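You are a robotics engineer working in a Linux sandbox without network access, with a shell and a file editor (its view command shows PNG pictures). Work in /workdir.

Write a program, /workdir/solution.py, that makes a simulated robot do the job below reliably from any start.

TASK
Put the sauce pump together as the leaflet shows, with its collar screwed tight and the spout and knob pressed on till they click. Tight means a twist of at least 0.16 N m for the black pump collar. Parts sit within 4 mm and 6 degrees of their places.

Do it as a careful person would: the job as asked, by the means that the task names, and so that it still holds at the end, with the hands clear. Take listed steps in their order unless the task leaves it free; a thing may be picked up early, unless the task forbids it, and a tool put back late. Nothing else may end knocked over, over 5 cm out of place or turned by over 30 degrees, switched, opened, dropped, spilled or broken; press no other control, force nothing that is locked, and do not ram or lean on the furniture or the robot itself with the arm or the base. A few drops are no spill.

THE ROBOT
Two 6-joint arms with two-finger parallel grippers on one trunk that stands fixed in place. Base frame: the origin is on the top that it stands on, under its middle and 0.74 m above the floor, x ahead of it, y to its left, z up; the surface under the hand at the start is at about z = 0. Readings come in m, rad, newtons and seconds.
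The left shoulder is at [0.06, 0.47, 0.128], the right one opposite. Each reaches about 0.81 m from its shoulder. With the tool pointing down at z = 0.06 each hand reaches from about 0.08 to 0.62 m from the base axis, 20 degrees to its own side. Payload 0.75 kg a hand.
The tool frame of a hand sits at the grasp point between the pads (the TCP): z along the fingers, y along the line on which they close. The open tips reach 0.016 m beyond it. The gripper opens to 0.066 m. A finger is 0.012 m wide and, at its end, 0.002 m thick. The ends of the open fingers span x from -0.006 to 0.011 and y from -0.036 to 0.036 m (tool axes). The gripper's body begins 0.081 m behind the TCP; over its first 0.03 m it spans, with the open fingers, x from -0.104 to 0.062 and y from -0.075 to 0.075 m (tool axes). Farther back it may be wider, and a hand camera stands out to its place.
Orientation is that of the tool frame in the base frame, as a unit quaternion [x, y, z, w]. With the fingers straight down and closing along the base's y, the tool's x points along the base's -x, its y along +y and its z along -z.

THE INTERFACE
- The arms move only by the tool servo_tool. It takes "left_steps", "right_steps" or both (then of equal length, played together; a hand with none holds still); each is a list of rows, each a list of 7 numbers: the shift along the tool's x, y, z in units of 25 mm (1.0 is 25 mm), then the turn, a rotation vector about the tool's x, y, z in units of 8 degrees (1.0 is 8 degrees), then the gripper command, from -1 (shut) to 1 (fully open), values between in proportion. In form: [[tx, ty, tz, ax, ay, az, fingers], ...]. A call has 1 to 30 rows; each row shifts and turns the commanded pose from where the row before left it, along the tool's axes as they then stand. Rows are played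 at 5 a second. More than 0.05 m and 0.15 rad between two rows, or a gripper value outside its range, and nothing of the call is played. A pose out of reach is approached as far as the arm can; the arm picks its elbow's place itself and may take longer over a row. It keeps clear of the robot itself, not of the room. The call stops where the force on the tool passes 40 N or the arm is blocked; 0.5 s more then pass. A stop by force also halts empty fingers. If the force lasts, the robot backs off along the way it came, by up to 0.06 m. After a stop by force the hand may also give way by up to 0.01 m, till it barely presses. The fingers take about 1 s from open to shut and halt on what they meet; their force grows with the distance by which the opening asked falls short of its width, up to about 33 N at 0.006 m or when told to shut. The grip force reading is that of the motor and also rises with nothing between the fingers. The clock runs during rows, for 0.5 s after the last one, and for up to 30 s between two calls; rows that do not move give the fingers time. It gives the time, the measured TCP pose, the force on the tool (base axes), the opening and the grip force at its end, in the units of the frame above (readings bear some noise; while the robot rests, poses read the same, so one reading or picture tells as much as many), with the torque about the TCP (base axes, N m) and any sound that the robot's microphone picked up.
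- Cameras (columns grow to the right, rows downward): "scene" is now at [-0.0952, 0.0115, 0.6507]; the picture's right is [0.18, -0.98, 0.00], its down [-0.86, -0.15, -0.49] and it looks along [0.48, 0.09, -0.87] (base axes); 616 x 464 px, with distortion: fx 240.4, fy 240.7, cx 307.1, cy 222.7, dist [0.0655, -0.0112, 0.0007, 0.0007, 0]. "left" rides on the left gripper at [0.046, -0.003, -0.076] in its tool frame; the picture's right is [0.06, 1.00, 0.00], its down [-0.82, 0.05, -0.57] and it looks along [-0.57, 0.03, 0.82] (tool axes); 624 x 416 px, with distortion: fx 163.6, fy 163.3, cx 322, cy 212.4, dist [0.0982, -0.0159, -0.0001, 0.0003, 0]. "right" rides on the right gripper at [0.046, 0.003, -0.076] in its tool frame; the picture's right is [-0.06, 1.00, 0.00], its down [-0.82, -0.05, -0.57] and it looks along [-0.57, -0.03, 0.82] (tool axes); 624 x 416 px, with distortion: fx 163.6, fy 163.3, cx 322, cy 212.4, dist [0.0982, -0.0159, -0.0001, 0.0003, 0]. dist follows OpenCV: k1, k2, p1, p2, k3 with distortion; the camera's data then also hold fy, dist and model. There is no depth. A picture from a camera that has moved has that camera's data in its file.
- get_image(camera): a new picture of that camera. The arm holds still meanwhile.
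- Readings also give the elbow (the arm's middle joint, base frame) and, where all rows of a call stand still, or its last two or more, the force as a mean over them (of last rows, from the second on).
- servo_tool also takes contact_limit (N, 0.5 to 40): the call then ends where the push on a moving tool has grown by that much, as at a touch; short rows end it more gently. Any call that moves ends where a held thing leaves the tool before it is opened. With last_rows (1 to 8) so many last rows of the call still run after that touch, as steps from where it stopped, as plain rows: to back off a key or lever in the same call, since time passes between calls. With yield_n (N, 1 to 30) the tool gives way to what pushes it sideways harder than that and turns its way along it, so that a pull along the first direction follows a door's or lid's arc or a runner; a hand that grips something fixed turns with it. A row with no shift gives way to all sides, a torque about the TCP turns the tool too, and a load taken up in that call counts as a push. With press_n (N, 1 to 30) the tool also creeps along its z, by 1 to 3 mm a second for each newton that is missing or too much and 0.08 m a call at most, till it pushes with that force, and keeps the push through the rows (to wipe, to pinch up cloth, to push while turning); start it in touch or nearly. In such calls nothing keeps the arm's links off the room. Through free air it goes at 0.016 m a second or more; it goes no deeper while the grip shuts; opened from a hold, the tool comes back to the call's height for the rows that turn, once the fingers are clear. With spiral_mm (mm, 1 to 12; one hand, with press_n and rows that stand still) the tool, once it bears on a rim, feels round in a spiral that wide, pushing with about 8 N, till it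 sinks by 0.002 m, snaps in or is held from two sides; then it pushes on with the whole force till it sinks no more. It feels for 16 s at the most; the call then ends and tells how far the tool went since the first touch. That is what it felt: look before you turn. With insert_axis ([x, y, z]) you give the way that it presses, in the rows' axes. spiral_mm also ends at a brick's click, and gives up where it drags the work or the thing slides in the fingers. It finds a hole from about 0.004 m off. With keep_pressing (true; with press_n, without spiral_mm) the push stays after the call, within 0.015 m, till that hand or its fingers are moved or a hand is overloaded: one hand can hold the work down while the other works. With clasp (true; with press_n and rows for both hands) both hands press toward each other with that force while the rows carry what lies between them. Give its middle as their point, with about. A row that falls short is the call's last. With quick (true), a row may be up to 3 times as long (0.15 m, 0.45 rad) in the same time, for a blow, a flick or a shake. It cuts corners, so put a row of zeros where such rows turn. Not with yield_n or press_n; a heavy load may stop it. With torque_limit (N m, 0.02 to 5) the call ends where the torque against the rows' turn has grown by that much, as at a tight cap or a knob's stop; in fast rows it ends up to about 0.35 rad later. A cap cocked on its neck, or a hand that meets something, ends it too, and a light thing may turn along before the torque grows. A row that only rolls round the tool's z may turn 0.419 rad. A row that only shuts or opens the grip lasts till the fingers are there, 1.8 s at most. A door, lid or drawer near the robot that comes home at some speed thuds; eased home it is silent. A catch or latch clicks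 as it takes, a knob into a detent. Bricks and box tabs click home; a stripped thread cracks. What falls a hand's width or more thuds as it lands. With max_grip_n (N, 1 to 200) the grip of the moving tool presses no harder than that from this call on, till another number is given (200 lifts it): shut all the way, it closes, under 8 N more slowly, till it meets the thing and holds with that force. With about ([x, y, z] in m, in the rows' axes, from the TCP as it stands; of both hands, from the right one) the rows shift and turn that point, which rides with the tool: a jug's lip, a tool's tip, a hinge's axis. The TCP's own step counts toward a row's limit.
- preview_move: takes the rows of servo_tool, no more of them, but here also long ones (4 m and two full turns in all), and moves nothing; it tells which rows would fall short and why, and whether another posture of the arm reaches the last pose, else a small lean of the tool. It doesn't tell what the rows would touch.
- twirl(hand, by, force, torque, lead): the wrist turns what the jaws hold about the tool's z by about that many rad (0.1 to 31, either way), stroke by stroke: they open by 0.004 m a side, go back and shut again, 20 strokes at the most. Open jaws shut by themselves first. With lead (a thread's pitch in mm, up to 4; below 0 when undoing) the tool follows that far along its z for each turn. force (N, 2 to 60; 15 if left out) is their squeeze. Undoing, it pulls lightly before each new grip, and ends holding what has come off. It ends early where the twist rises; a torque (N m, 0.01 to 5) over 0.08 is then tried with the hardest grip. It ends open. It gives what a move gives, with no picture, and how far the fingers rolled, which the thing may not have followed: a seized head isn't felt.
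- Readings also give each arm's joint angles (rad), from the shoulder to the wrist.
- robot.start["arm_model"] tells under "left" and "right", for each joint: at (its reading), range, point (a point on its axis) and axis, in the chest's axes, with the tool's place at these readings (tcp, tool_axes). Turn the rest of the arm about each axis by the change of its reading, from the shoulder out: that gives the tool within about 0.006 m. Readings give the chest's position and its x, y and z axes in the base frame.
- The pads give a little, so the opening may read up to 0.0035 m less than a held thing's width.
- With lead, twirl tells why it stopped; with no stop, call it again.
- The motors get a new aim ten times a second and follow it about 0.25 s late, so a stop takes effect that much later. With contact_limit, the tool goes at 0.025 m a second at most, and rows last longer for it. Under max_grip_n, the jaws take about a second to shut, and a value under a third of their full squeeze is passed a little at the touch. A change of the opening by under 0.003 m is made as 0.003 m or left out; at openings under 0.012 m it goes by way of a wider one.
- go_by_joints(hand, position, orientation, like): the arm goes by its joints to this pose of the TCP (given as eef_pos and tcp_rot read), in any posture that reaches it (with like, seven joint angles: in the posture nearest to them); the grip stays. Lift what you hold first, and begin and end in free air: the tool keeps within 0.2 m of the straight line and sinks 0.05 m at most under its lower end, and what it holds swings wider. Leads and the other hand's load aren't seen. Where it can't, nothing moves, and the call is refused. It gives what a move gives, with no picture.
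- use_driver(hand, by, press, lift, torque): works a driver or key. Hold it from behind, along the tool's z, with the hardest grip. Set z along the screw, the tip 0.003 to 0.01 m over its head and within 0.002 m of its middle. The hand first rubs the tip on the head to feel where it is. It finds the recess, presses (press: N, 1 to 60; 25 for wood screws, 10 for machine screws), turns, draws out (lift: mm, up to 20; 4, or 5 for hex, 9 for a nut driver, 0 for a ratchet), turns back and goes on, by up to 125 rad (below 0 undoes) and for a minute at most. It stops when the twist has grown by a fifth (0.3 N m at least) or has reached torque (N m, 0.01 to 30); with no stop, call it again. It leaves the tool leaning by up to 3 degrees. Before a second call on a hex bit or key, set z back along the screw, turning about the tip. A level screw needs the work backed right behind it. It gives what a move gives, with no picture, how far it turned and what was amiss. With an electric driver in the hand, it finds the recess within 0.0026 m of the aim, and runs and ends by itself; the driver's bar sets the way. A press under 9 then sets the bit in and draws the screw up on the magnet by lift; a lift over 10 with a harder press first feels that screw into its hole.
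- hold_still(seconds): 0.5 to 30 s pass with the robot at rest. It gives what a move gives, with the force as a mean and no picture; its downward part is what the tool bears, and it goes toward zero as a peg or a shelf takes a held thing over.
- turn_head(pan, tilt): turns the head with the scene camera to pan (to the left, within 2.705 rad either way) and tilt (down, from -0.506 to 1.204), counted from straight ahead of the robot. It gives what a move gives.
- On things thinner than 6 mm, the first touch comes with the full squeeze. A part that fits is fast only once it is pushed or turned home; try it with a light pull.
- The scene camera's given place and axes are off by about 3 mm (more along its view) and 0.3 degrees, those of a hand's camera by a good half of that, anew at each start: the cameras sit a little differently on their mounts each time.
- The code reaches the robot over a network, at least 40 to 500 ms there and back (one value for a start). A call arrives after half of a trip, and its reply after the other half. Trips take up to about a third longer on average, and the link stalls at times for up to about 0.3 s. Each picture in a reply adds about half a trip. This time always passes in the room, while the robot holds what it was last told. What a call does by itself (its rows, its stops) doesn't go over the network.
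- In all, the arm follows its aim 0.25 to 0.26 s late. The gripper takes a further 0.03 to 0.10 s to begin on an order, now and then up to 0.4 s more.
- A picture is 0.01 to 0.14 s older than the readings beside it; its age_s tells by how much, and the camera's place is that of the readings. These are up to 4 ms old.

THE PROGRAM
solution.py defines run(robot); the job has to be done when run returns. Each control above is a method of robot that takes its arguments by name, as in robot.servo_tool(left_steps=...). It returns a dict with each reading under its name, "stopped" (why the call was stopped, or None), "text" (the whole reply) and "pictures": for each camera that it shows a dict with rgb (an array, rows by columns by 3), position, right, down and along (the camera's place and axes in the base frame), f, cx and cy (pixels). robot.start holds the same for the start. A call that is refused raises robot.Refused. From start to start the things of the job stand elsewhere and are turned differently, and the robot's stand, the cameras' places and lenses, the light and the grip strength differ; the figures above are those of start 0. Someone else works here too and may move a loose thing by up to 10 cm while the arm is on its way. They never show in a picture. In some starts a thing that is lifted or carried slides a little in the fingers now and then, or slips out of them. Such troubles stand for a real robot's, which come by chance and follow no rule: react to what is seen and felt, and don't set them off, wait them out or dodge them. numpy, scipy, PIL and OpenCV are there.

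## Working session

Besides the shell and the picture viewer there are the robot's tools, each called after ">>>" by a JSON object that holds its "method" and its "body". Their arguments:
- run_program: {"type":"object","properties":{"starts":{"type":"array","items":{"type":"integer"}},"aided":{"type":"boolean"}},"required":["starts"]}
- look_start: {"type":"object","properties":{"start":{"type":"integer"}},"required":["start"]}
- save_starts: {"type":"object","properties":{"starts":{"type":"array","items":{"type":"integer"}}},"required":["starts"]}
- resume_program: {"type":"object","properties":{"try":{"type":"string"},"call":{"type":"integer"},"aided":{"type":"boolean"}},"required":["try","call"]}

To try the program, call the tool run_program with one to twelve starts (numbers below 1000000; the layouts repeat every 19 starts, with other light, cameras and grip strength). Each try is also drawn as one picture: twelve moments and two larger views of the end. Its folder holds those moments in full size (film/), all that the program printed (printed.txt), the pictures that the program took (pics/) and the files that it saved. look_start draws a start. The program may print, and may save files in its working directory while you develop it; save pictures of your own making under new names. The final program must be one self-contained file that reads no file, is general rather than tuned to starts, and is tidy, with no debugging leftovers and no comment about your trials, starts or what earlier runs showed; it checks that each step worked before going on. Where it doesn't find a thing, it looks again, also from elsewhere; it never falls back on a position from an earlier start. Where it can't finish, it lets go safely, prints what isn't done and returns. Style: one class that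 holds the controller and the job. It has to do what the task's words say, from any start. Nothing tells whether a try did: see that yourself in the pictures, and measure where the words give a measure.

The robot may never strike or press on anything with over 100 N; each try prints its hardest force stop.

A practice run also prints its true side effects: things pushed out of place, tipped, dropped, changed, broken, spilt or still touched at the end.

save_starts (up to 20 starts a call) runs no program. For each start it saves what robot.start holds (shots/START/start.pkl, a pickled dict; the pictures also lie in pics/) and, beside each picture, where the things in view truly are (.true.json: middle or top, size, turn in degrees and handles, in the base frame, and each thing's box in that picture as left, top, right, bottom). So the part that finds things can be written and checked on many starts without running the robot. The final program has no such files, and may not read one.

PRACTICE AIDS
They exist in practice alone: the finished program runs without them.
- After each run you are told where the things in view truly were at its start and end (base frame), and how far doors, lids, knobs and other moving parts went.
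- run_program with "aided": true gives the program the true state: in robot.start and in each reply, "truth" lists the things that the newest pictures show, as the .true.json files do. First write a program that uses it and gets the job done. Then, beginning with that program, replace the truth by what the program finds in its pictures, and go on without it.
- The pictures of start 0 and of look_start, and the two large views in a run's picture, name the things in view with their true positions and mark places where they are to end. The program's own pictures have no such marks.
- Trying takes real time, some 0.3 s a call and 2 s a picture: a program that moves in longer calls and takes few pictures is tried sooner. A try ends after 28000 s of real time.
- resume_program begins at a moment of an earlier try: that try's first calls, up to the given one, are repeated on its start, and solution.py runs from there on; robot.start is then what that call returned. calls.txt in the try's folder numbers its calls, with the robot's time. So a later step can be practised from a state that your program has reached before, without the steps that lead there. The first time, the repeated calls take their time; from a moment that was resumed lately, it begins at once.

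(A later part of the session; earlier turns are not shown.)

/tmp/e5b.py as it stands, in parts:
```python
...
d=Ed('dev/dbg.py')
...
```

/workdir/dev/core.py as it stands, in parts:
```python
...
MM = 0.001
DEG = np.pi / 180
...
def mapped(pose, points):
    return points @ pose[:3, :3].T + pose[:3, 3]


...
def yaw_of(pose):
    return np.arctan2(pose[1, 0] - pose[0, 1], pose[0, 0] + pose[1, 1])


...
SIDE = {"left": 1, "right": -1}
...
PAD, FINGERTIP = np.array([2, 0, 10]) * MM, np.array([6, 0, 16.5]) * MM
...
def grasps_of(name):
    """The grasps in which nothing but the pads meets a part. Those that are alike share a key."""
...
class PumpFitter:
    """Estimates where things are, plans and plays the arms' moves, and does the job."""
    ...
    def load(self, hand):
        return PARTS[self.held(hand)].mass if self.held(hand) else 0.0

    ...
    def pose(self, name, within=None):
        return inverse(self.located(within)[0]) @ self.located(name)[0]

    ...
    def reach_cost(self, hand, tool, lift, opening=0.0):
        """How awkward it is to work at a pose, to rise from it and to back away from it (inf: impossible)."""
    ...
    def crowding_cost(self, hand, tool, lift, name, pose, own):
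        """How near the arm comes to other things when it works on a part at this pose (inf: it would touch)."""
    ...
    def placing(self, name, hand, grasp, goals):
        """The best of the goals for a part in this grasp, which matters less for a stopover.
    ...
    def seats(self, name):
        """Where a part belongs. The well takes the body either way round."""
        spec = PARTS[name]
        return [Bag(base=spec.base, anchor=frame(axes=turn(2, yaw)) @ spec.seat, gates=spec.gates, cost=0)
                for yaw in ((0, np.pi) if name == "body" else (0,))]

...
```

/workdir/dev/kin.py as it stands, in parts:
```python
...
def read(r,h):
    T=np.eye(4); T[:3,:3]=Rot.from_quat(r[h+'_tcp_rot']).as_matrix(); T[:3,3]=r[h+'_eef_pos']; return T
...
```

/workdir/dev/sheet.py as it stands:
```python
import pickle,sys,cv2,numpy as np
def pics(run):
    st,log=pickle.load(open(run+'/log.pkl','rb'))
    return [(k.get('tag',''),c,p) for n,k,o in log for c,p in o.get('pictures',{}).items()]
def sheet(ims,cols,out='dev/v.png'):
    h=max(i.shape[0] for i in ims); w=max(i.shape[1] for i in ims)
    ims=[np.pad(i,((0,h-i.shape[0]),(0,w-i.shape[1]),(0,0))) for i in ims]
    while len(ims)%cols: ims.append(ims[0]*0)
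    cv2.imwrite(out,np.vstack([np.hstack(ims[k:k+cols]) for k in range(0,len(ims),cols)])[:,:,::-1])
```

```bash
cd /workdir && cat src/b_shapes.py | sed -n 1,371p | cut -c1-125 | sed -n 1,260p
```

```text
# --------------------------------------------------------------------------------------- shapes

BARREL_X, RISER_X = -31, 31


def outline(half_x, half_y, z, cut=3):
    return [line for side in (-1, 1) for line in (
        ((cut - half_x, side * half_y, z), (half_x - cut, side * half_y, z)),
        ((side * half_x, cut - half_y, z), (side * half_x, half_y - cut, z)))]


def corners(half_x, half_y, low, high):
    return [((x, y, low), (x, y, high)) for x in (-half_x, half_x) for y in (-half_y, half_y)]


def circle(radius, z, count, x=0):
    return [(x + radius * np.cos(a), radius * np.sin(a), z) for a in np.arange(count) * 2 * np.pi / count]


def sheet(x, rise):
    """A point of the leaflet's face, which leans back."""
    return x, -92 + 153.5 * rise, 2 + 262 * rise


def box(low, high):
    """A convex solid as rows of (outward normal, offset)."""
    return np.c_[np.r_[np.eye(3), -np.eye(3)], np.r_[high, np.negative(low)]]


def edge_points(model, eye, count):
    """Points on a model's edges as seen from eye (in its frame), count for each stretch of edge,
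    and the step from each point to the next."""
    ends = list(model.lines)
    for a, b, radius in model.tubes:
        along = (b - a) / np.linalg.norm(b - a)
        out = eye - a - along * ((eye - a) @ along) + 1e-9
        near = min(radius / np.linalg.norm(out), 0.999)
        out /= np.linalg.norm(out)
        across = np.cross(along, out) * np.sqrt(1 - near ** 2)
        ends += [np.array([a, b]) + radius * (near * out + side * across) for side in (-1, 1)]
    ends = np.reshape(ends, (-1, 2, 3))
    steps = np.repeat((ends[:, 1] - ends[:, 0]) / count, count, axis=0)
    points = np.repeat(ends[:, 0], count, axis=0) + steps * np.tile(np.arange(count) + 0.5, len(ends))[:, None]
    angles = (np.arange(4 * count) + 0.5) * np.pi / (2 * count)
    round_ = np.c_[np.cos(angles), np.sin(angles), 0 * angles]
    return (np.vstack([points] + [(x, 0, z) + radius * round_ for x, z, radius in model.rings]),
            np.vstack([steps] + [np.cross(UP, round_) * radius * np.pi / (2 * count) for *_, radius in model.rings]))


def blocked(model, points, eye, skin=0.0004):
    """Whether the model's solids stand between each point and the eye (all in its frame)."""
    ray = eye - points + 1e-10
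    hidden = np.zeros(len(points), bool)

    def radius_at(share, x):
        return np.hypot(points[:, 0] + share * ray[:, 0] - x, points[:, 1] + share * ray[:, 1])

    def through_solid(enter, leave):
        hit = enter < leave
        for x, radius in model.holes:
            hit &= np.maximum(radius_at(enter, x), radius_at(leave, x)) > radius + skin
        return hit

    for block in model.blocks:
        rate = ray @ block[:, :3].T
        share = (block[:, 3] - skin - points @ block[:, :3].T) / rate
        hidden |= through_solid(np.where(rate < 0, share, 0).max(1), np.where(rate > 0, share, 1).min(1))
    for x, low, high, radius in model.drums:
        caps = (np.array([[low + skin], [high - skin]]) - points[:, 2]) / ray[:, 2]
        enter, leave = caps.min(0).clip(0), np.minimum(caps.max(0), 1)
        nearest = -((points[:, 0] - x) * ray[:, 0] + points[:, 1] * ray[:, 1]) / (ray[:, :2] ** 2).sum(1)
        hidden |= through_solid(enter, leave) & (radius_at(nearest.clip(enter, leave), x) < radius - skin)
    return hidden


def clearance(model, points):
    """A lower bound on each point's distance from the model's solids (points in its frame)."""
    gaps = [(points @ block[:, :3].T - block[:, 3]).max(1) for block in model.blocks]
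    gaps += [np.maximum(np.hypot(points[:, 0] - x, points[:, 1]) - radius,
                        np.maximum(low - points[:, 2], points[:, 2] - high))
             for x, low, high, radius in model.drums]
    return np.min(gaps, axis=0)


def skin_points(model):
    """Points all over a model's surface, to test its clearance from other things."""
    points = [edge_points(model, eye, 7)[0] for eye in np.eye(3)[:2]]
    points += [circle(radius, z, 8, x) for x, low, high, radius in model.drums for z in (low, high)]
    points += [[(x, y, z) for x in (block[0, 3], -block[3, 3]) for y in (block[1, 3], -block[4, 3])
                for z in (block[2, 3], -block[5, 3])] for block in model.blocks]
    points = np.vstack(points)
    return points[np.unique(np.round(points / 0.008), axis=0, return_index=True)[1]]


def shape(lines=(), rings=(), posts=(), tubes=(), blocks=(), drums=(), holes=(), spots=(), period=360,
          vivid=False, fill="busy", blur=0.25, rests=()):
    """A model for the cameras and for keeping clear.

    Edges: lines, rings (x, z, radius), and the outlines of tubes (end, end, radius) and posts.
    Solids: blocks, drums and posts (x, bottom, top, radius), pierced by holes (x, radius).
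    Spots: (colour, 1 or -1 for present or absent, points); a vivid thing is known by them, and those
    inside a solid show from all sides. Its round solids have the colour fill.
    It may lie turned about its x axis by one of the angles in rests.
    The shape repeats after period degrees, and its edges are true to blur millimetres.
    """
    tubes = [*tubes, *(((x, 0, low), (x, 0, high), radius) for x, low, high, radius in posts)]
    model = Bag(lines=np.reshape(lines, (-1, 2, 3)) * MM, rings=np.reshape(rings, (-1, 3)) * MM,
                tubes=[(np.array(a) * MM, np.array(b) * MM, radius * MM) for a, b, radius in tubes],
                blocks=[block * [1, 1, 1, MM] for block in blocks],
                drums=np.reshape([*drums, *posts], (-1, 4)) * MM, holes=np.reshape(holes, (-1, 2)) * MM,
                period=period * DEG, vivid=vivid, fill=fill, blur=blur * MM)
    model.spots = [(colour, sign, points, clearance(model, points).max() < -MM)
                   for colour, sign, points in spots for points in [np.array(points) * MM]]
    model.skin = skin_points(model)
    model.radius = np.linalg.norm(model.skin[:, :2], axis=1).max()
    model.middle = (model.skin.min(0) + model.skin.max(0)) / 2
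    model.rests = [np.eye(4)] + [frame(-(model.skin @ axes[2]).min() * UP, axes)
                                 for angle in rests for axes in [turn(0, angle * DEG)]]
    # A rough model for wide searches: rods (end, end, radius), of which lines and rings are the thinnest.
    chords = [pair for x, z, radius in rings if radius > 12
              for points in [circle(radius, z, 8, x)] for pair in zip(points, np.roll(points, 1, axis=0))]
    model.rods = MM * np.array([(*a, *b, 0) for a, b in (*lines, *chords)] + [(*a, *b, r) for a, b, r in tubes]
                               + [(x, 0, low, x, 0, high, radius) for x, low, high, radius in drums if high > low + 5])
    return model


SHAPES = {
    "well": shape(
        lines=outline(72.6, 50, 95, 5) + outline(74.2, 51.4, 0, 5) + corners(73.2, 50.7, 12, 88),
        blocks=[box((71.9, -50.7, 0), (73.2, 50.7, 95)), box((-73.2, -50.7, 0), (-71.9, 50.7, 95)),
                box((-73.2, 49.4, 0), (73.2, 50.7, 95)), box((-73.2, -50.7, 0), (73.2, -49.4, 95)),
                box((-73.2, -50.7, 0), (73.2, 50.7, 5))],
        spots=[("red", 1, [(x, y, z) for x in (-36, 0, 36) for y in (-53, 53) for z in (41, 66)]),
               ("blue", -1, [(x, y, 20) for x in (-40, 40) for y in (-20, 20)])],
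        period=180, blur=0.4),
    "body": shape(
        lines=outline(52, 18, 11.5) + outline(52, 18, 0),
        rings=[(BARREL_X, 114, 10.9), (BARREL_X, 113.5, 14.6), (RISER_X, 113, 5.3)],
        posts=[(BARREL_X, 12, 102, 14.8), (RISER_X, 12, 102, 7.1), (RISER_X, 102, 113, 5.3)],
        blocks=[box((-52, -18, 0), (52, 18, 12))], drums=[(BARREL_X, 102, 113.5, 14.6)],
        spots=[("dark", 1, circle(4, 114, 4, BARREL_X))], rests=(92, -92)),
    "lid": shape(
        lines=outline(78, 55.5, 10.3),
        rings=[(BARREL_X, 24, 21.5), (BARREL_X, 24, 15.5), (BARREL_X, 10.3, 21.5), (RISER_X, 10.3, 8.4)],
        blocks=[box((-78, -55.5, 8), (78, 55.5, 10.3))], drums=[(BARREL_X, 8, 24, 21.5)],
        holes=[(BARREL_X, 15.5), (RISER_X, 8.4)],
        spots=[("plain", 1, [(x, y, 10.5) for x in (-62, 5, 58) for y in (-38, 38)] + [(58, 0, 10.5)])]),
    "plunger": shape(
        rings=[(0, 61.5, 11.2), (0, 76.8, 11.2), (0, 144, 3.2)],
        posts=[(0, 61.5, 76.8, 11.2), (0, 77, 134, 5.5), (0, 134, 144, 3.2)], drums=[(0, 0, 61.5, 9.5)],
        spots=[("plain", 1, [(0, 0, 145)])], period=0, rests=(88,)),
    "collar": shape(
        rings=[(0, 0, 20.3), (0, 19.5, 20.3), (0, 0, 15.5), (0, 19.5, 6.8)],
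        posts=[(0, 0, 19.5, 20.3)], holes=[(0, 6.5)],
        spots=[("dark", 1, circle(14, 12, 6)), ("dark", -1, circle(33, 8, 8)), ("red", -1, circle(10, 12, 3)),
               ("blue", -1, circle(10, 12, 3))],
        period=0, vivid=True, fill="dark", rests=(90, 180)),
    "spout": shape(
        rings=[(0, 29.9, 7.5), (0, 27.7, 9.5), (0, 0, 9.5)], posts=[(0, 0, 27.7, 9.45)],
        tubes=[((10, 0, 22.4), (62, 0, 22.4), 4.8), ((71.5, 0, 17.3), (80.5, 0, 3.6), 4.8)],
        blocks=[box((9, -3.4, 19), (67, 3.4, 25.8)),
                np.r_[box((66, -3.4, 1), (84, 3.4, 24)), [(0.835, 0, 0.55, 72.6), (-0.835, 0, -0.55, -65.8)]]],
        drums=[(0, 27, 29.9, 7.5)], rests=(90, -90, 180)),
    "knob": shape(
        rings=[(0, 15.2, 19.2), (0, 26.2, 19.2), (0, 0, 10.5)], posts=[(0, 15.2, 26.2, 19.2), (0, 0, 15.2, 10.5)],
        spots=[("red", 1, circle(12, 21, 6)), ("red", -1, circle(33, 15, 8))],
        period=0, vivid=True, fill="red", rests=(59, 98, 180)),
    "holder": shape(
        lines=outline(60, 35, 33.4) + outline(60, 35, 0) + corners(60, 35, 2, 31),
        blocks=[box((-60, -35, 0), (60, 35, 33.6)), box((50, -5, 33), (58, 5, 52))], drums=[(20, 33, 46, 5.3)],
        spots=[("blue", 1, [(x, y, 34) for x in (-50, -10, 45) for y in (-26, 26)])],
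        vivid=True, fill="blue", blur=0.4),
    "leaflet": shape(
        lines=[(sheet(x, rise), sheet(x + 103, rise)) for x in (-208, -104, 0, 104) for rise in (0, 1)]
        + [(sheet(x, rise), sheet(x, rise + 0.33)) for x in (-210, 210) for rise in (0, 0.33, 0.67)],
        blocks=[np.r_[box((-210, -96, 0), (210, 96, 264)), [[0, -0.863, 0.505, 80]]]],
        spots=[("bright", 1, [sheet(x, rise) for x in (-195, -100, 0, 100, 195) for rise in (0.06, 0.3, 0.6, 0.96)]),
               ("plain", 1, [sheet(x, rise) for x, rise in (
                   (50, 0.95), (115, 0.95), (180, 0.95), (155, 0.5), (155, 0.38), (-175, 0.17), (-35, 0.17))]),
               ("plain", -1, [sheet(x, rise) for x, rise in (
                   (-180, 0.94), (-135, 0.94), (-80, 0.94), (-40, 0.94), (-50, 0.78), (52, 0.78), (147, 0.75),
                   (-151, 0.46), (-43, 0.47), (52, 0.3), (-105, 0.18))])],
        vivid=True, blur=2),
    "stand": shape(
        blocks=[box((-220, y - 55, 0), (-20, y + 55, 45)) for y in (-470, 470)]
        + [box((-40, y - 100, 0), (160, y + 100, 15)) for y in (-470, 470)]
        + [box((-5, y - 65, 0), (125, y + 65, 90)) for y in (-470, 470)],
        drums=[(0, 0, 45, 53), (0, 45, 100, 38)] + [(2 - 0.26 * z, z, z + 110, 31) for z in (100, 200, 300, 400)]),
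}

# The +y finger with the jaws shut, in the tool frame: its blade and its knuckle as convex hulls,
# and the edges of it that the hand's camera sees against the table.
FINGER_HULLS = [
    np.array([(7, 0, 16.5), (-3, 0, 16.5), (7, 2, 16.5), (-19, 6.8, -58), (18.5, 5.6, -38),
              (18, 24, -42), (-19, 24, -58)]) * MM,
    np.array([(x, y, z) for y in (6.3, 24.5) for x, z in
              ((18.5, -39), (25, -44), (28, -49), (28, -56), (19, -78), (-15, -60), (-15, -85))]) * MM]
FINGER_EDGES = np.array([((7, 0.36, 16.5), (-3, 0.36, 16.5)), ((-3.5, 0.94, 14), (-14, 2.05, -35)),
                         ((8.23, 2.6, 15), (12.94, 11, -7))])
SHAPES.update(dict.fromkeys(SIDE, shape(
    lines=[(line + [0, FULL_OPENING / 2 / MM, 0]) * [1, side, 1] for line in FINGER_EDGES for side in (-1, 1)])))
# Balls (x, y, z, radius) that enclose a finger, and the rest of the hand.
FINGER_BALLS = np.array([(x, y, z, radius) for z, y, radius, xs in (
    (15, 1.2, 1.5, (-3, 2, 7)), (8, 2.5, 2.5, (-3, 2, 7)), (0, 4, 3.5, (-4, 2, 8)), (-10, 6.5, 5, (-4, 8)),
    (-22, 9.5, 7, (-5, 9)), (-36, 13, 9, (-6, 11)), (-52, 16, 11, (-8, 5, 18)), (-70, 16, 12, (-8, 12)))
    for x in xs]) * MM
HAND_BALLS = np.array([(x, y, -97, 18) for x in (-18, 18) for y in (-60, -30, 0, 30, 60)]
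                      + [(48, 0, -80, 15), (-50, 0, -112, 24), (-80, 0, -106, 27), (0, 0, -135, 38),
                         (0, 0, -175, 40)]) * MM


def hand_balls(tool, opening):
    """Balls that enclose the fingers and the hand."""
    finger = FINGER_BALLS + [0, opening / 2, 0, 0]
    balls = np.vstack([finger, finger * [1, -1, 1, 1], HAND_BALLS])
    return np.c_[mapped(tool, balls[:, :3]), balls[:, 3]]


def arm_balls(hand, joints):
    """Balls that enclose the arm above the hand."""
    shoulder, elbow, wrist = chain(hand, joints)[1][1:4]
    links = np.vstack([np.linspace(wrist, elbow, 8), np.linspace(elbow, shoulder, 7)[1:5]])
    return np.c_[links, [0.045, 0.045, 0.04, 0.03, 0.03, 0.035, 0.045, 0.05] + [0.05] * 4]


# ------------------------------------------------------------------------------------- pictures

COVERED, STALE = 1, 2


def picture(camera, data):
    """A picture with what the edge and colour tests need, and the camera's pose as it is read.
    Its mask marks the pixels that the hand covers, and those whose edges are stale and do not count."""
    rgb = data["rgb"].astype(np.float32)
    left, _, right = np.linalg.svd(np.c_[data["right"], data["down"], data["along"]])
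    return Bag(eye=camera + " eye", read=frame(data["position"], left @ right), rgb=rgb, tones=16 * np.sqrt(rgb + 6),
               focal=(float(data["f"]), float(data.get("fy", data["f"]))),
               centre=(float(data["cx"]), float(data["cy"])), lens=[float(k) for k in data.get("dist", np.zeros(5))],
               mask=np.zeros(rgb.shape[:2], np.uint8), balls=np.zeros((0, 4)), maps={})


def pixels(view, points):
    """Where points in the camera's frame show in the picture."""
    flat = points[..., :2] / np.maximum(points[..., 2:], 0.002)
    x, y = flat[..., 0], flat[..., 1]
    square = np.minimum(x * x + y * y, 5.3)
    k1, k2, p1, p2 = view.lens[:4]
    scale = 1 + square * (k1 + k2 * square) + 2 * (p1 * y + p2 * x).clip(-0.01, 0.01)
    return np.stack([(x * scale + p2 * square) * view.focal[0] + view.centre[0],
                     (y * scale + p1 * square) * view.focal[1] + view.centre[1]], -1)


def sample(image, places, blend=cv2.INTER_LINEAR, outside=0.0):
    """The image's values at an array of pixel places."""
    count = places.size // 2
    grid = np.zeros((count // 1024 * 1024 + 1024, 2), np.float32)
    grid[:count] = places.reshape(-1, 2).clip(-9999, 9999)
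    values = cv2.remap(image, grid.reshape(-1, 1024, 2), None, blend, borderValue=(outside,) * 4)
    return values.reshape(len(grid), -1)[:count].reshape(places.shape[:-1] + image.shape[2:])
```

```bash
cd /workdir && for s in 7; do echo == $s; cat runs/042_start$s/printed.txt | head -30; awk '/SPOILT spout/{f=1} f' runs/042_start$s/log.txt | grep -E "SPOILT|^ *[0-9]+ +[0-9]+ +fit |pick |!!|= hunt|lower |END|= fit" | cut -c1-170 | head -70; done
```

```text
== 7
drop plunger after 1 attempts
  lies [([0.427, -0.241, 0.102], 23)]
Setback: dropped on purpose
drop spout after 1 attempts
  lies [([0.353, -0.305, 0.007], 90)]
Setback: dropped on purpose
Setback: the spout has slipped out of the fingers
drop spout after 4 attempts
Setback: a pose is out of the left arm's reach
drop spout after 5 attempts
Setback: a pose is out of the left arm's reach
Setback: the spout has slipped out of the fingers
Setback: the spout does not go into its place
Setback: the spout does not go into its place
Setback: the spout does not go into its place
Setback: the spout does not go into its place
Setback: neither hand can take the spout to its place
Not done: spout
249   579    SPOILT spout [([0.353, -0.305, 0.007], 90)]
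249   579   !! fit Trouble('dropped on purpose')
250   582   fit spout
258   655    pick spout {cost=10.96 hand=right grasp=h-162 t-18 x24 z22.4}
273   714     lower spout {base=None anchor=[200.0 0.0 9.4 y45 l90.0] cost=10.72 hand=right}
293   750   = fit False 151.7s
293   750   fit spout
294   750    pick spout {cost=9.73 hand=left grasp=h-162 t-18 x24 z22.4}
310   813     lower spout {base=None anchor=[240.0 240.0 9.4 y45 l90.0] cost=9.918 hand=left}
311   818      !! travel Trouble('the spout has slipped out of the fingers')
311   818     !! lower Trouble('the spout has slipped out of the fingers')
311   818    !! deliver Trouble('the spout has slipped out of the fingers')
311   818   !! fit Trouble('the spout has slipped out of the fingers')
315   827   fit spout
323   902    pick spout {cost=5.895 hand=left grasp=h180 t-0 x24 z22.4}
337   953    !! travel Trouble("a pose is out of the left arm's reach")
337   953   !! fit Trouble("a pose is out of the left arm's reach")
337   953   fit spout
338   953    !! travel Trouble("a pose is out of the left arm's reach")
338   953   !! fit Trouble("a pose is out of the left arm's reach")
338   953   fit spout
339   953     lower spout {base=body cost=4.552 hand=left}
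340  1018      !! travel Trouble('the spout has slipped out of the fingers')
340  1018     !! lower Trouble('the spout has slipped out of the fingers')
340  1018    !! deliver Trouble('the spout has slipped out of the fingers')
340  1018   !! fit Trouble('the spout has slipped out of the fingers')
344  1027   fit spout
352  1081    pick spout {cost=9.171 hand=left grasp=h-162 t-18 x24 z22.4}
362  1124     lower spout {base=None anchor=[300.0 160.0 9.4 y-135 l90.0] cost=9.857 hand=left}
377  1152     !! lower Trouble('the spout does not go into its place')
378  1156    !! deliver Trouble('the spout does not go into its place')
378  1156   !! fit Trouble('the spout does not go into its place')
378  1156   fit spout
379  1156     lower spout {base=None anchor=[300.0 160.0 9.4 y-135 l90.0] cost=9.919 hand=left}
394  1204     !! lower Trouble('the spout does not go into its place')
395  1208    !! deliver Trouble('the spout does not go into its place')
395  1208   !! fit Trouble('the spout does not go into its place')
395  1208   fit spout
396  1208     lower spout {base=None anchor=[300.0 160.0 9.4 y-135 l90.0] cost=9.931 hand=left}
412  1256     !! lower Trouble('the spout does not go into its place')
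413  1258    !! deliver Trouble('the spout does not go into its place')
413  1258   !! fit Trouble('the spout does not go into its place')
413  1258   fit spout
414  1258     lower spout {base=None anchor=[300.0 160.0 9.4 y-135 l90.0] cost=9.787 hand=left}
431  1307     !! lower Trouble('the spout does not go into its place')
432  1310    !! deliver Trouble('the spout does not go into its place')
432  1310   !! fit Trouble('the spout does not go into its place')
432  1310   !! deliver Trouble('neither hand can take the spout to its place')
446  1334  END [('well', [0.385, -0.052, 0.048], -90.0, 0), ('body', [0.385, -0.051, 0.069], 90.0, 0), ('lid', [0.385, -0.051, 0.1], 90.0, 0), ('plunger', [0.385, -0.082,
```

```bash
cd /workdir && for s in 17; do echo == $s; cat runs/042_start$s/printed.txt | head -30 | cut -c1-150; awk '/SPOILT spout/{f=1} f' runs/042_start$s/log.txt | grep -E "SPOILT|^ *[0-9]+ +[0-9]+ +fit |pick |!!|= hunt|= ranked|lower |END|= fit" | cut -c1-200 | head -40; done
```

```text
== 17
drop plunger after 1 attempts
  lies [([0.361, -0.103, 0.011], 88)]
Setback: dropped on purpose
drop spout after 1 attempts
  lies [([0.45, -0.229, 0.007], 90)]
Setback: dropped on purpose
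Setback: neither hand can take the spout to its place
Setback: neither hand can take the spout to its place
Setback: neither hand can take the spout to its place
Setback: neither hand can take the spout to its place
Setback: neither hand can take the spout to its place
Setback: neither hand can take the spout to its place
Setback: neither hand can take the spout to its place
Setback: neither hand can take the spout to its place
Setback: neither hand can take the spout to its place
Not done: spout
252   560    SPOILT spout [([0.45, -0.229, 0.007], 90)]
252   560   !! fit Trouble('dropped on purpose')
253   562   fit spout
256   568     = ranked {merit=0.7151 pose=[424.1 -196.8 9.0 y-31 l90.4] shown=.} {pose=[421.5 -195.2 12.3 y70 l95.9] shown=. merit=0.6615} {merit=0.6011 pose=[480.1 -219.2 8.7 y162 l88.2] shown=.} 0.8
258   603     = ranked {merit=0.8645 pose=[427.3 -197.8 6.8 y-30 l92.5] shown=.} {pose=[429.3 -201.2 20.0 y-42 l106.8] shown=. merit=0.7875} {pose=[429.4 -196.8 9.4 y-33 l106.2] shown=. merit=0.7537} 
261   640     = ranked {merit=0.9052 pose=[427.5 -198.1 7.0 y-30 l91.3] shown=.} {pose=[428.8 -198.5 14.3 y-35 l104.1] shown=. merit=0.84} {pose=[426.5 -202.0 18.7 y-33 l129.3] shown=. merit=0.7612} 6
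261   640   !! fit Trouble('neither hand can take the spout to its place')
262   672   fit spout
265   678     = ranked {merit=0.7549 pose=[424.3 -196.9 9.0 y-31 l90.4] shown=.} {pose=[422.6 -195.6 10.9 y70 l95.7] shown=. merit=0.7044} {merit=0.6501 pose=[428.0 -198.6 29.6 y-49 l89.9] shown=.} 0.
267   714     = ranked {merit=0.9084 pose=[427.4 -197.6 6.9 y-31 l92.0] shown=.} {pose=[429.6 -200.5 19.7 y-42 l106.2] shown=. merit=0.8305} {merit=0.8127 pose=[431.2 -201.7 23.7 y-45 l95.1] shown=.} 
270   749     = ranked {merit=0.9448 pose=[427.9 -197.9 7.4 y-31 l91.2] shown=.} {pose=[428.9 -199.1 15.9 y-37 l105.2] shown=. merit=0.8707} {pose=[427.3 -201.3 19.9 y-39 l126.4] shown=. merit=0.8083}
270   749   !! fit Trouble('neither hand can take the spout to its place')
271   782   fit spout
274   787     = ranked {merit=0.7551 pose=[424.0 -196.7 9.0 y-31 l90.1] shown=.} {pose=[421.5 -195.0 11.6 y71 l95.7] shown=. merit=0.7053} {merit=0.6476 pose=[428.2 -198.6 29.1 y-49 l89.9] shown=.} 1.
276   822     = ranked {merit=0.8983 pose=[427.3 -197.6 6.8 y-30 l92.3] shown=.} {pose=[429.8 -200.6 19.6 y-42 l105.7] shown=. merit=0.8139} {merit=0.8013 pose=[431.5 -201.7 24.3 y-46 l96.9] shown=.} 
279   860     = ranked {merit=0.9279 pose=[427.6 -197.9 6.9 y-30 l91.1] shown=.} {pose=[427.8 -198.7 5.3 y-30 l77.4] shown=. merit=0.8728} {pose=[428.7 -198.3 14.7 y-35 l104.4] shown=. merit=0.871} 5.
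279   860   !! fit Trouble('neither hand can take the spout to its place')
280   893   fit spout
283   898     = ranked {merit=0.756 pose=[424.2 -196.6 9.0 y-31 l90.5] shown=.} {pose=[423.5 -195.6 10.5 y65 l96.2] shown=. merit=0.7047} {pose=[418.1 -193.8 17.6 y-33 l92.3] shown=. merit=0.6489} 0.5
285   923     = ranked {merit=0.9033 pose=[427.4 -197.6 6.7 y-30 l92.6] shown=.} {merit=0.8109 pose=[431.3 -202.0 24.6 y-46 l98.1] shown=.} {pose=[429.3 -201.3 20.1 y-42 l107.7] shown=. merit=0.782} 3
288   951     = ranked {merit=0.9457 pose=[427.7 -198.2 7.7 y-30 l90.1] shown=.} {pose=[428.6 -198.8 14.5 y-35 l104.8] shown=. merit=0.877} {pose=[426.5 -201.6 19.0 y-35 l128.0] shown=. merit=0.7819} 
288   951   !! fit Trouble('neither hand can take the spout to its place')
289   984   fit spout
292   989     = ranked {merit=0.7536 pose=[424.0 -196.6 8.9 y-31 l90.2] shown=.} {pose=[422.6 -195.6 10.3 y71 l95.7] shown=. merit=0.7029} {merit=0.6506 pose=[428.7 -199.1 28.9 y-49 l91.5] shown=.} 0.
294  1020     = ranked {merit=0.8973 pose=[427.3 -197.6 6.9 y-31 l92.3] shown=.} {merit=0.8049 pose=[431.1 -201.8 23.9 y-45 l95.8] shown=.} {pose=[429.1 -196.7 9.6 y-33 l106.4] shown=. merit=0.7527} 3
297  1049     = ranked {merit=0.9397 pose=[427.3 -198.1 7.4 y-31 l91.4] shown=.} {pose=[427.4 -198.9 5.7 y-30 l76.1] shown=. merit=0.883} {pose=[428.4 -198.6 14.5 y-35 l104.3] shown=. merit=0.87} 5.4s
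297  1049   !! fit Trouble('neither hand can take the spout to its place')
298  1082   fit spout
301  1088     = ranked {merit=0.7533 pose=[423.8 -196.4 9.0 y-31 l90.7] shown=.} {pose=[420.6 -194.9 12.3 y72 l95.5] shown=. merit=0.7044} {pose=[417.3 -193.9 14.4 y-30 l84.7] shown=. merit=0.6864} 0.
303  1120     = ranked {merit=0.8975 pose=[427.2 -197.5 6.9 y-30 l92.9] shown=.} {pose=[429.2 -200.5 19.2 y-41 l105.8] shown=. merit=0.8227} {merit=0.8005 pose=[431.2 -201.8 23.7 y-45 l95.9] shown=.} 
306  1150     = ranked {merit=0.9402 pose=[427.3 -198.1 7.3 y-30 l91.4] shown=.} {pose=[427.5 -198.6 5.4 y-30 l78.1] shown=. merit=0.8852} {pose=[428.5 -199.2 15.7 y-36 l105.4] shown=. merit=0.8755} 3
306  1150   !! fit Trouble('neither hand can take the spout to its place')
307  1183   fit spout
310  1189     = ranked {merit=0.7531 pose=[423.9 -196.8 8.9 y-31 l90.3] shown=.} {pose=[421.2 -195.2 12.4 y71 l95.8] shown=. merit=0.7004} {pose=[417.8 -194.8 15.2 y-31 l83.1] shown=. merit=0.6702} 0.
312  1218     = ranked {merit=0.8955 pose=[427.3 -197.9 6.9 y-30 l92.3] shown=.} {merit=0.8044 pose=[431.2 -201.8 24.0 y-45 l95.2] shown=.} {pose=[429.0 -197.0 9.7 y-33 l105.8] shown=. merit=0.7944} 3
315  1246     = ranked {merit=0.9404 pose=[427.5 -198.2 7.2 y-30 l91.6] shown=.} {pose=[428.3 -198.8 15.2 y-35 l104.5] shown=. merit=0.8753} {pose=[427.4 -199.2 5.5 y-29 l76.2] shown=. merit=0.8479} 4
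315  1246   !! fit Trouble('neither hand can take the spout to its place')
316  1278   fit spout
319  1284     = ranked {merit=0.7535 pose=[423.9 -196.7 8.9 y-31 l90.8] shown=.} {pose=[421.5 -195.2 12.3 y70 l95.9] shown=. merit=0.701} {merit=0.6515 pose=[428.5 -199.4 28.9 y-49 l91.2] shown=.} 0.6
321  1314     = ranked {merit=0.896 pose=[427.5 -197.8 6.5 y-31 l92.5] shown=.} {pose=[429.5 -201.1 19.4 y-41 l106.1] shown=. merit=0.824} {merit=0.8053 pose=[431.2 -201.9 22.8 y-44 l93.2] shown=.} 3.
```

```bash
cd /workdir && awk '$1>=352 && $1<=378' runs/042_start7/log.txt | cut -c1-190 | head -70
```

```text
352  1081     look left well:0.82 leaflet:0.80 body:0.86 lid:0.84 | err 
352  1081     ranked . spout {merit=0.7937 pose=[308.5 163.6 9.1 y0 l93.4] shown=.} {pose=[308.8 163.6 13.5 y4 l106.7] shown=. merit=0.7516} {merit=0.671 pose=[310.7 189.1 28.7 y-49 l172.6] 
352  1081     = ranked {merit=0.8563 pose=[308.4 164.6 10.1 y-0 l90.5] shown=.} {merit=0.7508 pose=[308.6 164.7 11.0 y11 l90.4] shown=.} {merit=0.6898 pose=[311.2 189.0 28.5 y-75 l173.5] sho
352  1081    goals spout
352  1081     plan spout .
352  1081     = plan {cost=inf} 0.2s
352  1081     stopovers spout [0.0 0.0 0.0 y0 l0.0]
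352  1081     = stopovers . 0.3s
352  1081     plan spout .
352  1081     = plan {cost=inf} 0.4s
352  1081     stopovers spout [0.0 0.0 9.4 y0 l90.0]
352  1081     = stopovers . 0.3s
352  1081     plan spout .
352  1081     = plan {cost=inf} 0.6s
352  1081     stopovers spout [0.0 0.0 9.4 y0 l90.0]
352  1081     = stopovers . 0.3s
352  1081     plan spout .
352  1081     = plan {cost=9.171 hand=left grasp=h-162 t-18 x24 z22.4} 3.9s
352  1081    = goals . 42.6s
352  1081    plan spout .
352  1081    = plan {cost=9.171 hand=left grasp=h-162 t-18 x24 z22.4} 3.9s
352  1081    pick spout {cost=9.171 hand=left grasp=h-162 t-18 x24 z22.4}
352  1081     approach left spout [22.0 -10.0 22.4 y0 l90.0] 0.48
352  1081      park right
352  1081      travel left [330.8 187.4 74.8 y-56 l179.4]
353  1113       glide left z 75.8 err [-1.7 -1.9  1. ] 0.4 F [-0.7 -0.2  1.8] w 20.3 T -0.05
354  1113      look left well:0.90 collar:0.85 spout:0.83 knob:0.83 | err spout(1.2 1.3 2.6 -0.1 -0.4)
355  1116      glide left z 47.5 err [ 1.8  1.7 -0.3] 0.4 F [ 1.  -0.5  3.2] w 20.3 T -0.01
356  1116      look left spout:0.84 knob:0.88 | err spout(1.2 1.3 2.4 0.2 -0.4)
357  1118      glide left z 24.4 err [ 0.5 -0.1 -1.3] 0.2 F [-0.2  1.1  1.7] w 20.3 T -0.02
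358  1119      glide left z 19.8 err [-0.1 -0.3  0.1] 0.2 F [0.9 0.1 2.8] w 20.3 T 0.03
359  1119      look left spout:0.81 | err spout(1.2 1.3 2.4 0.0 -0.4)
360  1122     squeeze left 0 -> 8.6 32.8
360  1122     raise_hand left 0.03
361  1124      push  left z 49.6 err [1.1 0.6 0.8] 0.5 F [ 1.6 -0.6 -5.4] w 8.6 T -0.01
362  1124     look left spout:0.79 knob:0.86 | err spout(3.7 0.4 -15.3 34.0 -0.5)
362  1124        in hand spout grip pt [ 4.9  2.3 19.4] axis [-0.115 -0.992  0.053] world [317.6 163.6 42.4 y35 l91.5]
362  1124    deliver spout .
362  1124     plan spout .
362  1124     = plan {base=None anchor=[300.0 160.0 9.4 y-135 l90.0] cost=9.857 hand=left} 0.0s
362  1124     lower spout {base=None anchor=[300.0 160.0 9.4 y-135 l90.0] cost=9.857 hand=left}
362  1124      park right
362  1124      travel left [309.5 135.2 48.6 y64 l151.8]
364  1136       glide left z 48.2 err [-2.2 -0.2 -0.3] 0.3 F [-0.1  0.7  2.8] w 8.6 T -0.05
365  1136      look left well:0.82 leaflet:0.90 spout:0.70 | err spout(-5.6 -4.7 -11.7 1.3 3.9)
365  1136         in hand spout grip pt [ 3.5  2.1 20.4] axis [-0.104 -0.993  0.054] world [298.8 160.0 30.4 y-139 l89.9]
366  1136      look scene well:0.91 holder:0.89 leaflet:0.90 body:0.88 lid:0.85 plunger:0.89 collar:0.90 spout:0.74 knob:0.90 | err spout(-5.6 -4.8 -11.5 1.8 3.9)
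366  1136         in hand spout grip pt [ 3.7  2.1 20.2] axis [-0.104 -0.993  0.053] world [298.8 160.0 30.8 y-138 l89.9]
367  1141      glide left z 44.6 err [ 0.4  2.4 -0.6] 0.4 F [ 4.2 -3.4 -3.5] w 8.6 T 0.01
368  1142      push  left z 43.1 err [ 0.8 -1.6  1.8] 0.6 F [ 0.5 -0.7  2.4] w 8.6 T -0.04
369  1143      push  left z 37.8 err [-0.2 -1.1  0.6] 0.2 F [-1.2  2.5  1.9] w 8.6 T -0.05
370  1143      look left well:0.85 spout:0.72 | err spout(-4.6 -4.0 -12.2 4.6 3.6)
370  1143         in hand spout grip pt [ 3.6  2.  20.1] axis [-0.102 -0.994  0.05 ] world [300.5 159.0 20.6 y-135 l89.6]
371  1146      push  left z 36.5 err [ 0.2 -0.3 -0.7] 0.1 F [-2.7  2.8 -0.8] w 8.6 T -0.01
372  1147      push  left z 34.8 err [ 0.7 -0.4  1.4] 0.4 F [-0.2  0.2  1.9] w 8.6 T -0.06
373  1148      push  left z 30.8 err [ 0.2 -0.5  1.5] 0.2 F [0.4 0.1 2.6] w 8.6 T -0.05
374  1150      push  left z 27.1 err [-0.4 -0.7  1.8] 0.2 F [-1.9  0.3  5.3] w 8.6 T -0.06
375  1151      push  left z 24.0 err [-1.4 -2.1  2.7] 0.3 F [-1.6  0.4  6.9] w 8.6 T -0.05
376  1152      push  left z 20.4 err [-2.1 -3.5  3.1] 0.5 F [-1.7 -0.7  8.5] w 8.6 T -0.07
377  1152      look left well:0.84 spout:0.70 | err spout(-4.1 -3.5 -11.9 1.8 -0.8)
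377  1152         in hand spout grip pt [ 3.   1.9 20.6] axis [-0.093 -0.995  0.044] world [299.4 156.3 1.9 y-137 l89.2]
377  1152     !! lower Trouble('the spout does not go into its place')
377  1152     raise_hand left 0.0315
378  1156      push  left z 50.0 err [ 2.3  2.2 -1.9] 0.4 F [ 0.9 -1.1 -5.4] w 8.6 T 0.01
378  1156    !! deliver Trouble('the spout does not go into its place')
378  1156   !! fit Trouble('the spout does not go into its place')
378  1156   back_off
378  1156   fit spout
```

```bash
cd /workdir && ls runs/042_start17 | grep -E "^(state|look)2[56]" | tr '\n' ' '; cat dev/ol.py | head -30; cat dev/g1.py | head -40; python3 dev/ol.py runs/042_start17 258 261
```

```text
look254.pkl look256.pkl look258.pkl look261.pkl look263.pkl look265.pkl look267.pkl state250.pkl state252.pkl state253.pkl state254.pkl state256.pkl state258.pkl state261.pkl state262.pkl state263.pkl state265.pkl state267.pkl import sys,cv2,numpy as np
sys.path.insert(0,'/workdir/dev')
from sheet import sheet as tile
run=sys.argv[1]; ims=[]
for n in sys.argv[2:]:
    im=cv2.imread('%s/o%03d.jpg'%(run,int(n)))[:,:,::-1].copy(); im=im[40:680,224:1024].copy() if im.shape[0]==832 else cv2.resize(im,(800,640)); cv2.putText(im,n,(10,30),0,1,(255,255,0),2); ims.append(im)
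tile(ims,2,'/workdir/dev/v.png')
"""offline: plans for parts lying awkwardly"""
exec(open('/workdir/dev/t4.py').read().split('def one')[0])
def load(L,upto):
    s=PumpFitter.__new__(PumpFitter); vars(s).update(pickle.load(open('/workdir/dev/f%d.pkl'%L,'rb')))
    for k,v in vars(PumpFitter(Fake(pickle.load(open('/workdir/'+RUNS[L]+'/survey.pkl','rb'))[0]))).items(): vars(s).setdefault(k,v)
    for n in list(PARTS)[:list(PARTS).index(upto)]:
        seat=min(s.seats(n),key=lambda g:s.later_cost(g.anchor)) if n=='body' else s.seats(n)[0]
        s.put(n,seat.base,seat.anchor,spread(0,0))
    return s
def desc(v): return 'x%.0f z%.0f'%tuple(mapped(v,PAD)[[0,2]]/MM)
def route(s,n):
    out=[]; t=time.time()
    for k in range(4):
        G=s.goals(n); w=s.plan(n,G)
        if w.cost==np.inf: out.append('NONE'); break
        g=s.placing(n,w.hand,w.grasp,G); out.append('%s %s %.1f->%s l%.0f'%(w.hand[0],desc(w.grasp),w.cost,g.base,lean_of(g.anchor)/DEG))
        if g.base: break
        s.put(n,None,g.anchor,spread(0,0))
    return ' | '.join(out)+'  %.0fs'%(time.time()-t)
def case(a):
    L,n,rel,P=a; s=load(L,n); s.put(n,None,s.pose(rel)@P,spread(0,0)); return L,n,rel,route(s,n)
if __name__=='__main__':
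    print({n:len(grasps_of(n)) for n in PARTS})
    side=turn(0,90*DEG)
    C=[(17,'spout','holder',frame((.004,-.008,.0431),side)),(17,'spout','holder',frame((.004,.004,.0431),side)),(3,'spout','holder',frame((.004,.004,.0431),side)),(5,'spout','holder',frame((0,-.037,.0095),side)),
       (5,'spout','well',frame((0,-.053,.0095),side)),(8,'spout','well',frame((0,.083,.0095),side)),(5,'plunger','holder',frame((-.07,.047,.0112),turn(2,90*DEG)@side)),(8,'plunger','holder',frame((-.005,.07,.045),side)),
       (8,'body','well',frame((0,.057,.113),side))]
    from multiprocessing import Pool
    with Pool(2) as p:
        for o in p.imap(case,C): print(*o,flush=True)
```

View /workdir/dev/v.png

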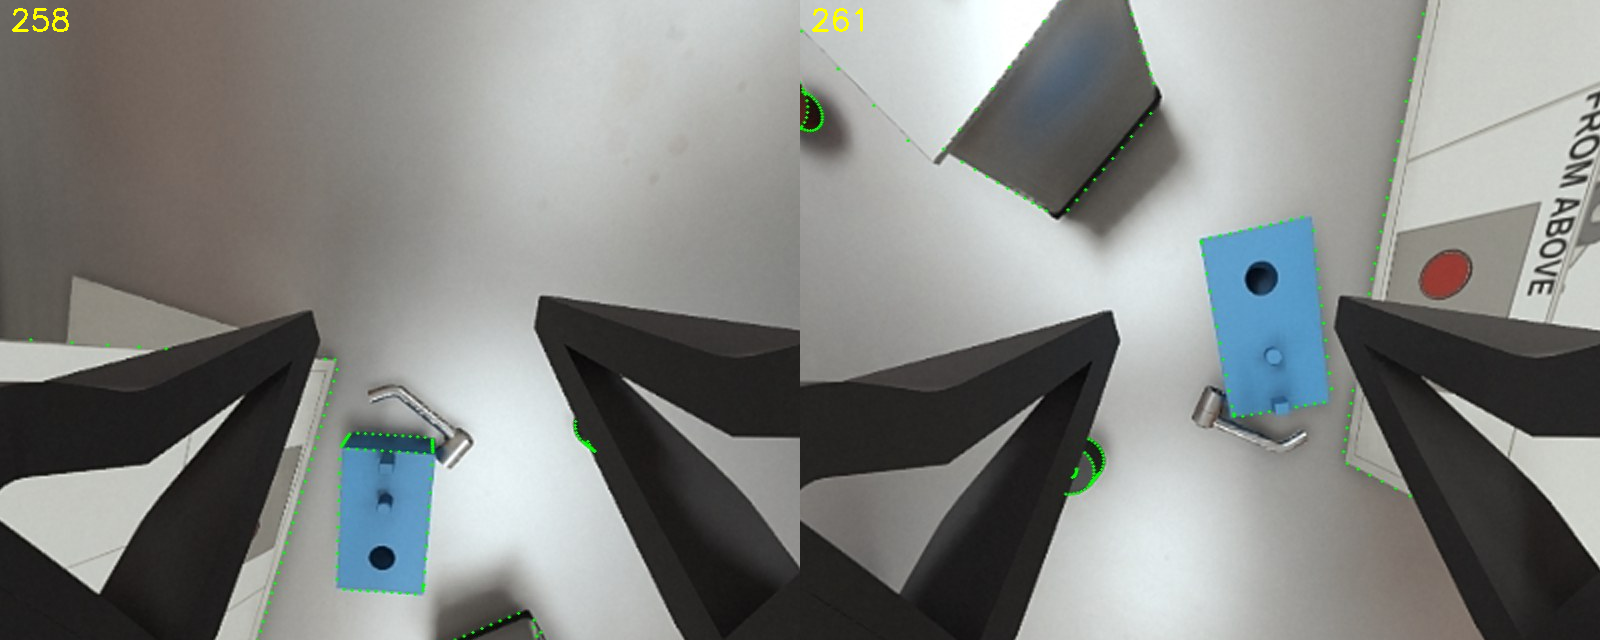

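```bash
cd /workdir && cat src/*.py > dev/core.py && cat dev/t4.py | head -12 && cat > dev/g2.py <<'E'
exec(open('/workdir/dev/t4.py').read().split('def one')[0])
import sys
def state(path):
    s=PumpFitter.__new__(PumpFitter); d=pickle.load(open(path,'rb')); vars(s).update(d[0] if isinstance(d,tuple) else d); return s
def desc(v): return 'h%.0f t%.0f x%.0f z%.1f'%(np.arctan2(-v[0,1],v[1,1])/DEG,np.arctan2(-v[2,0],-v[2,2])/DEG,mapped(v,PAD)[0]/MM,mapped(v,PAD)[2]/MM)
if __name__=='__main__':
    s=state(sys.argv[1]); n='spout'; P=s.pose(n); print(np.round(P,3), 'body',np.round(s.pose('body')[:3,3],3),yaw_of(s.pose('body'))/DEG)
    ok=[]
    for g in grasps_of(n):
        for h in SIDE:
            c=s.reach_cost(h,P@g.pose,.03,g.opening)
            if c<np.inf:
                c2=s.crowding_cost(h,P@g.pose,.03,n,P,[])
                if c2<np.inf: ok.append((c+c2,h,desc(g.pose)))
    print(len(grasps_of(n)),len(ok)); [print(o) for o in sorted(ok)[:8]]
    seat=[]
    for g in grasps_of(n):
        for h in SIDE:
            c=s.placing(n,h,g.pose,s.seats(n)).cost
            if c<np.inf: seat.append((round(abs(np.arccos(-g.pose[2,2]))/DEG),round(c,1),h,desc(g.pose),np.round(g.pose[:3,2],2).tolist()))
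    print(len(seat)); [print(o) for o in sorted(seat,key=lambda o:-abs(o[4][1]))[:14]]
E
python3 dev/g2.py runs/042_start17/state261.pkl
```

```text
"""offline: detection + survey looks on the recorded surveys"""
import os; os.environ['OMP_NUM_THREADS']=os.environ['OPENBLAS_NUM_THREADS']='1'
import sys,glob; sys.path.insert(0,'/workdir/dev')
exec(open('/workdir/dev/core.py').read()); exec(open('/workdir/dev/tools.py').read())
from sheet import sheet as tile
cv2.setNumThreads(1)
class Fake:
    def __init__(s,st): s.start=st; s.next=st
    def get_image(s,camera): return s.next
RUNS={int(r.split('start')[1])%19:r for r in glob.glob('runs/00[789]_start*')}
def one(L,verbose=False):
    st,log=pickle.load(open(RUNS[L]+'/survey.pkl','rb')); f=Fake(st); s=PumpFitter(f); out=[]; ims=[]
[[ 0.881  0.021 -0.473  0.428]
 [-0.472 -0.037 -0.881 -0.198]
 [-0.036  0.999 -0.023  0.007]
 [ 0.     0.     0.     1.   ]] body [0.314 0.019 0.012] -50.75382546273256
3752 0
1351
(90, np.float64(16.4), 'left', 'h90 t-90 x0 z6.0', [-0.0, -1.0, -0.0])
(90, np.float64(17.4), 'right', 'h-90 t-90 x0 z6.0', [0.0, 1.0, -0.0])
(90, np.float64(30.9), 'left', 'h45 t-135 x24 z22.4', [-0.0, -1.0, 0.0])
(90, np.float64(9.7), 'right', 'h45 t45 x24 z22.4', [0.0, 1.0, -0.0])
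(90, np.float64(7.4), 'right', 'h-162 t-18 x24 z22.4', [-0.0, 1.0, -0.0])
(90, np.float64(24.3), 'left', 'h-162 t162 x24 z22.4', [0.0, -1.0, 0.0])
(90, np.float64(9.6), 'right', 'h-162 t-18 x38 z22.4', [-0.0, 1.0, -0.0])
(82, np.float64(14.5), 'left', 'h90 t-82 x0 z6.0', [-0.0, -0.99, -0.13])
(82, np.float64(9.7), 'right', 'h90 t82 x0 z6.0', [0.0, 0.99, -0.13])
(82, np.float64(15.5), 'right', 'h-90 t-82 x0 z6.0', [0.0, 0.99, -0.13])
(82, np.float64(8.5), 'left', 'h-90 t82 x0 z6.0', [-0.0, -0.99, -0.13])
(90, np.float64(31.6), 'left', 'h45 t-142 x24 z22.4', [0.13, -0.99, 0.0])
(90, np.float64(9.2), 'right', 'h45 t52 x24 z22.4', [0.13, 0.99, -0.0])
(90, np.float64(7.1), 'right', 'h-162 t-26 x24 z22.4', [0.13, 0.99, -0.0])
```

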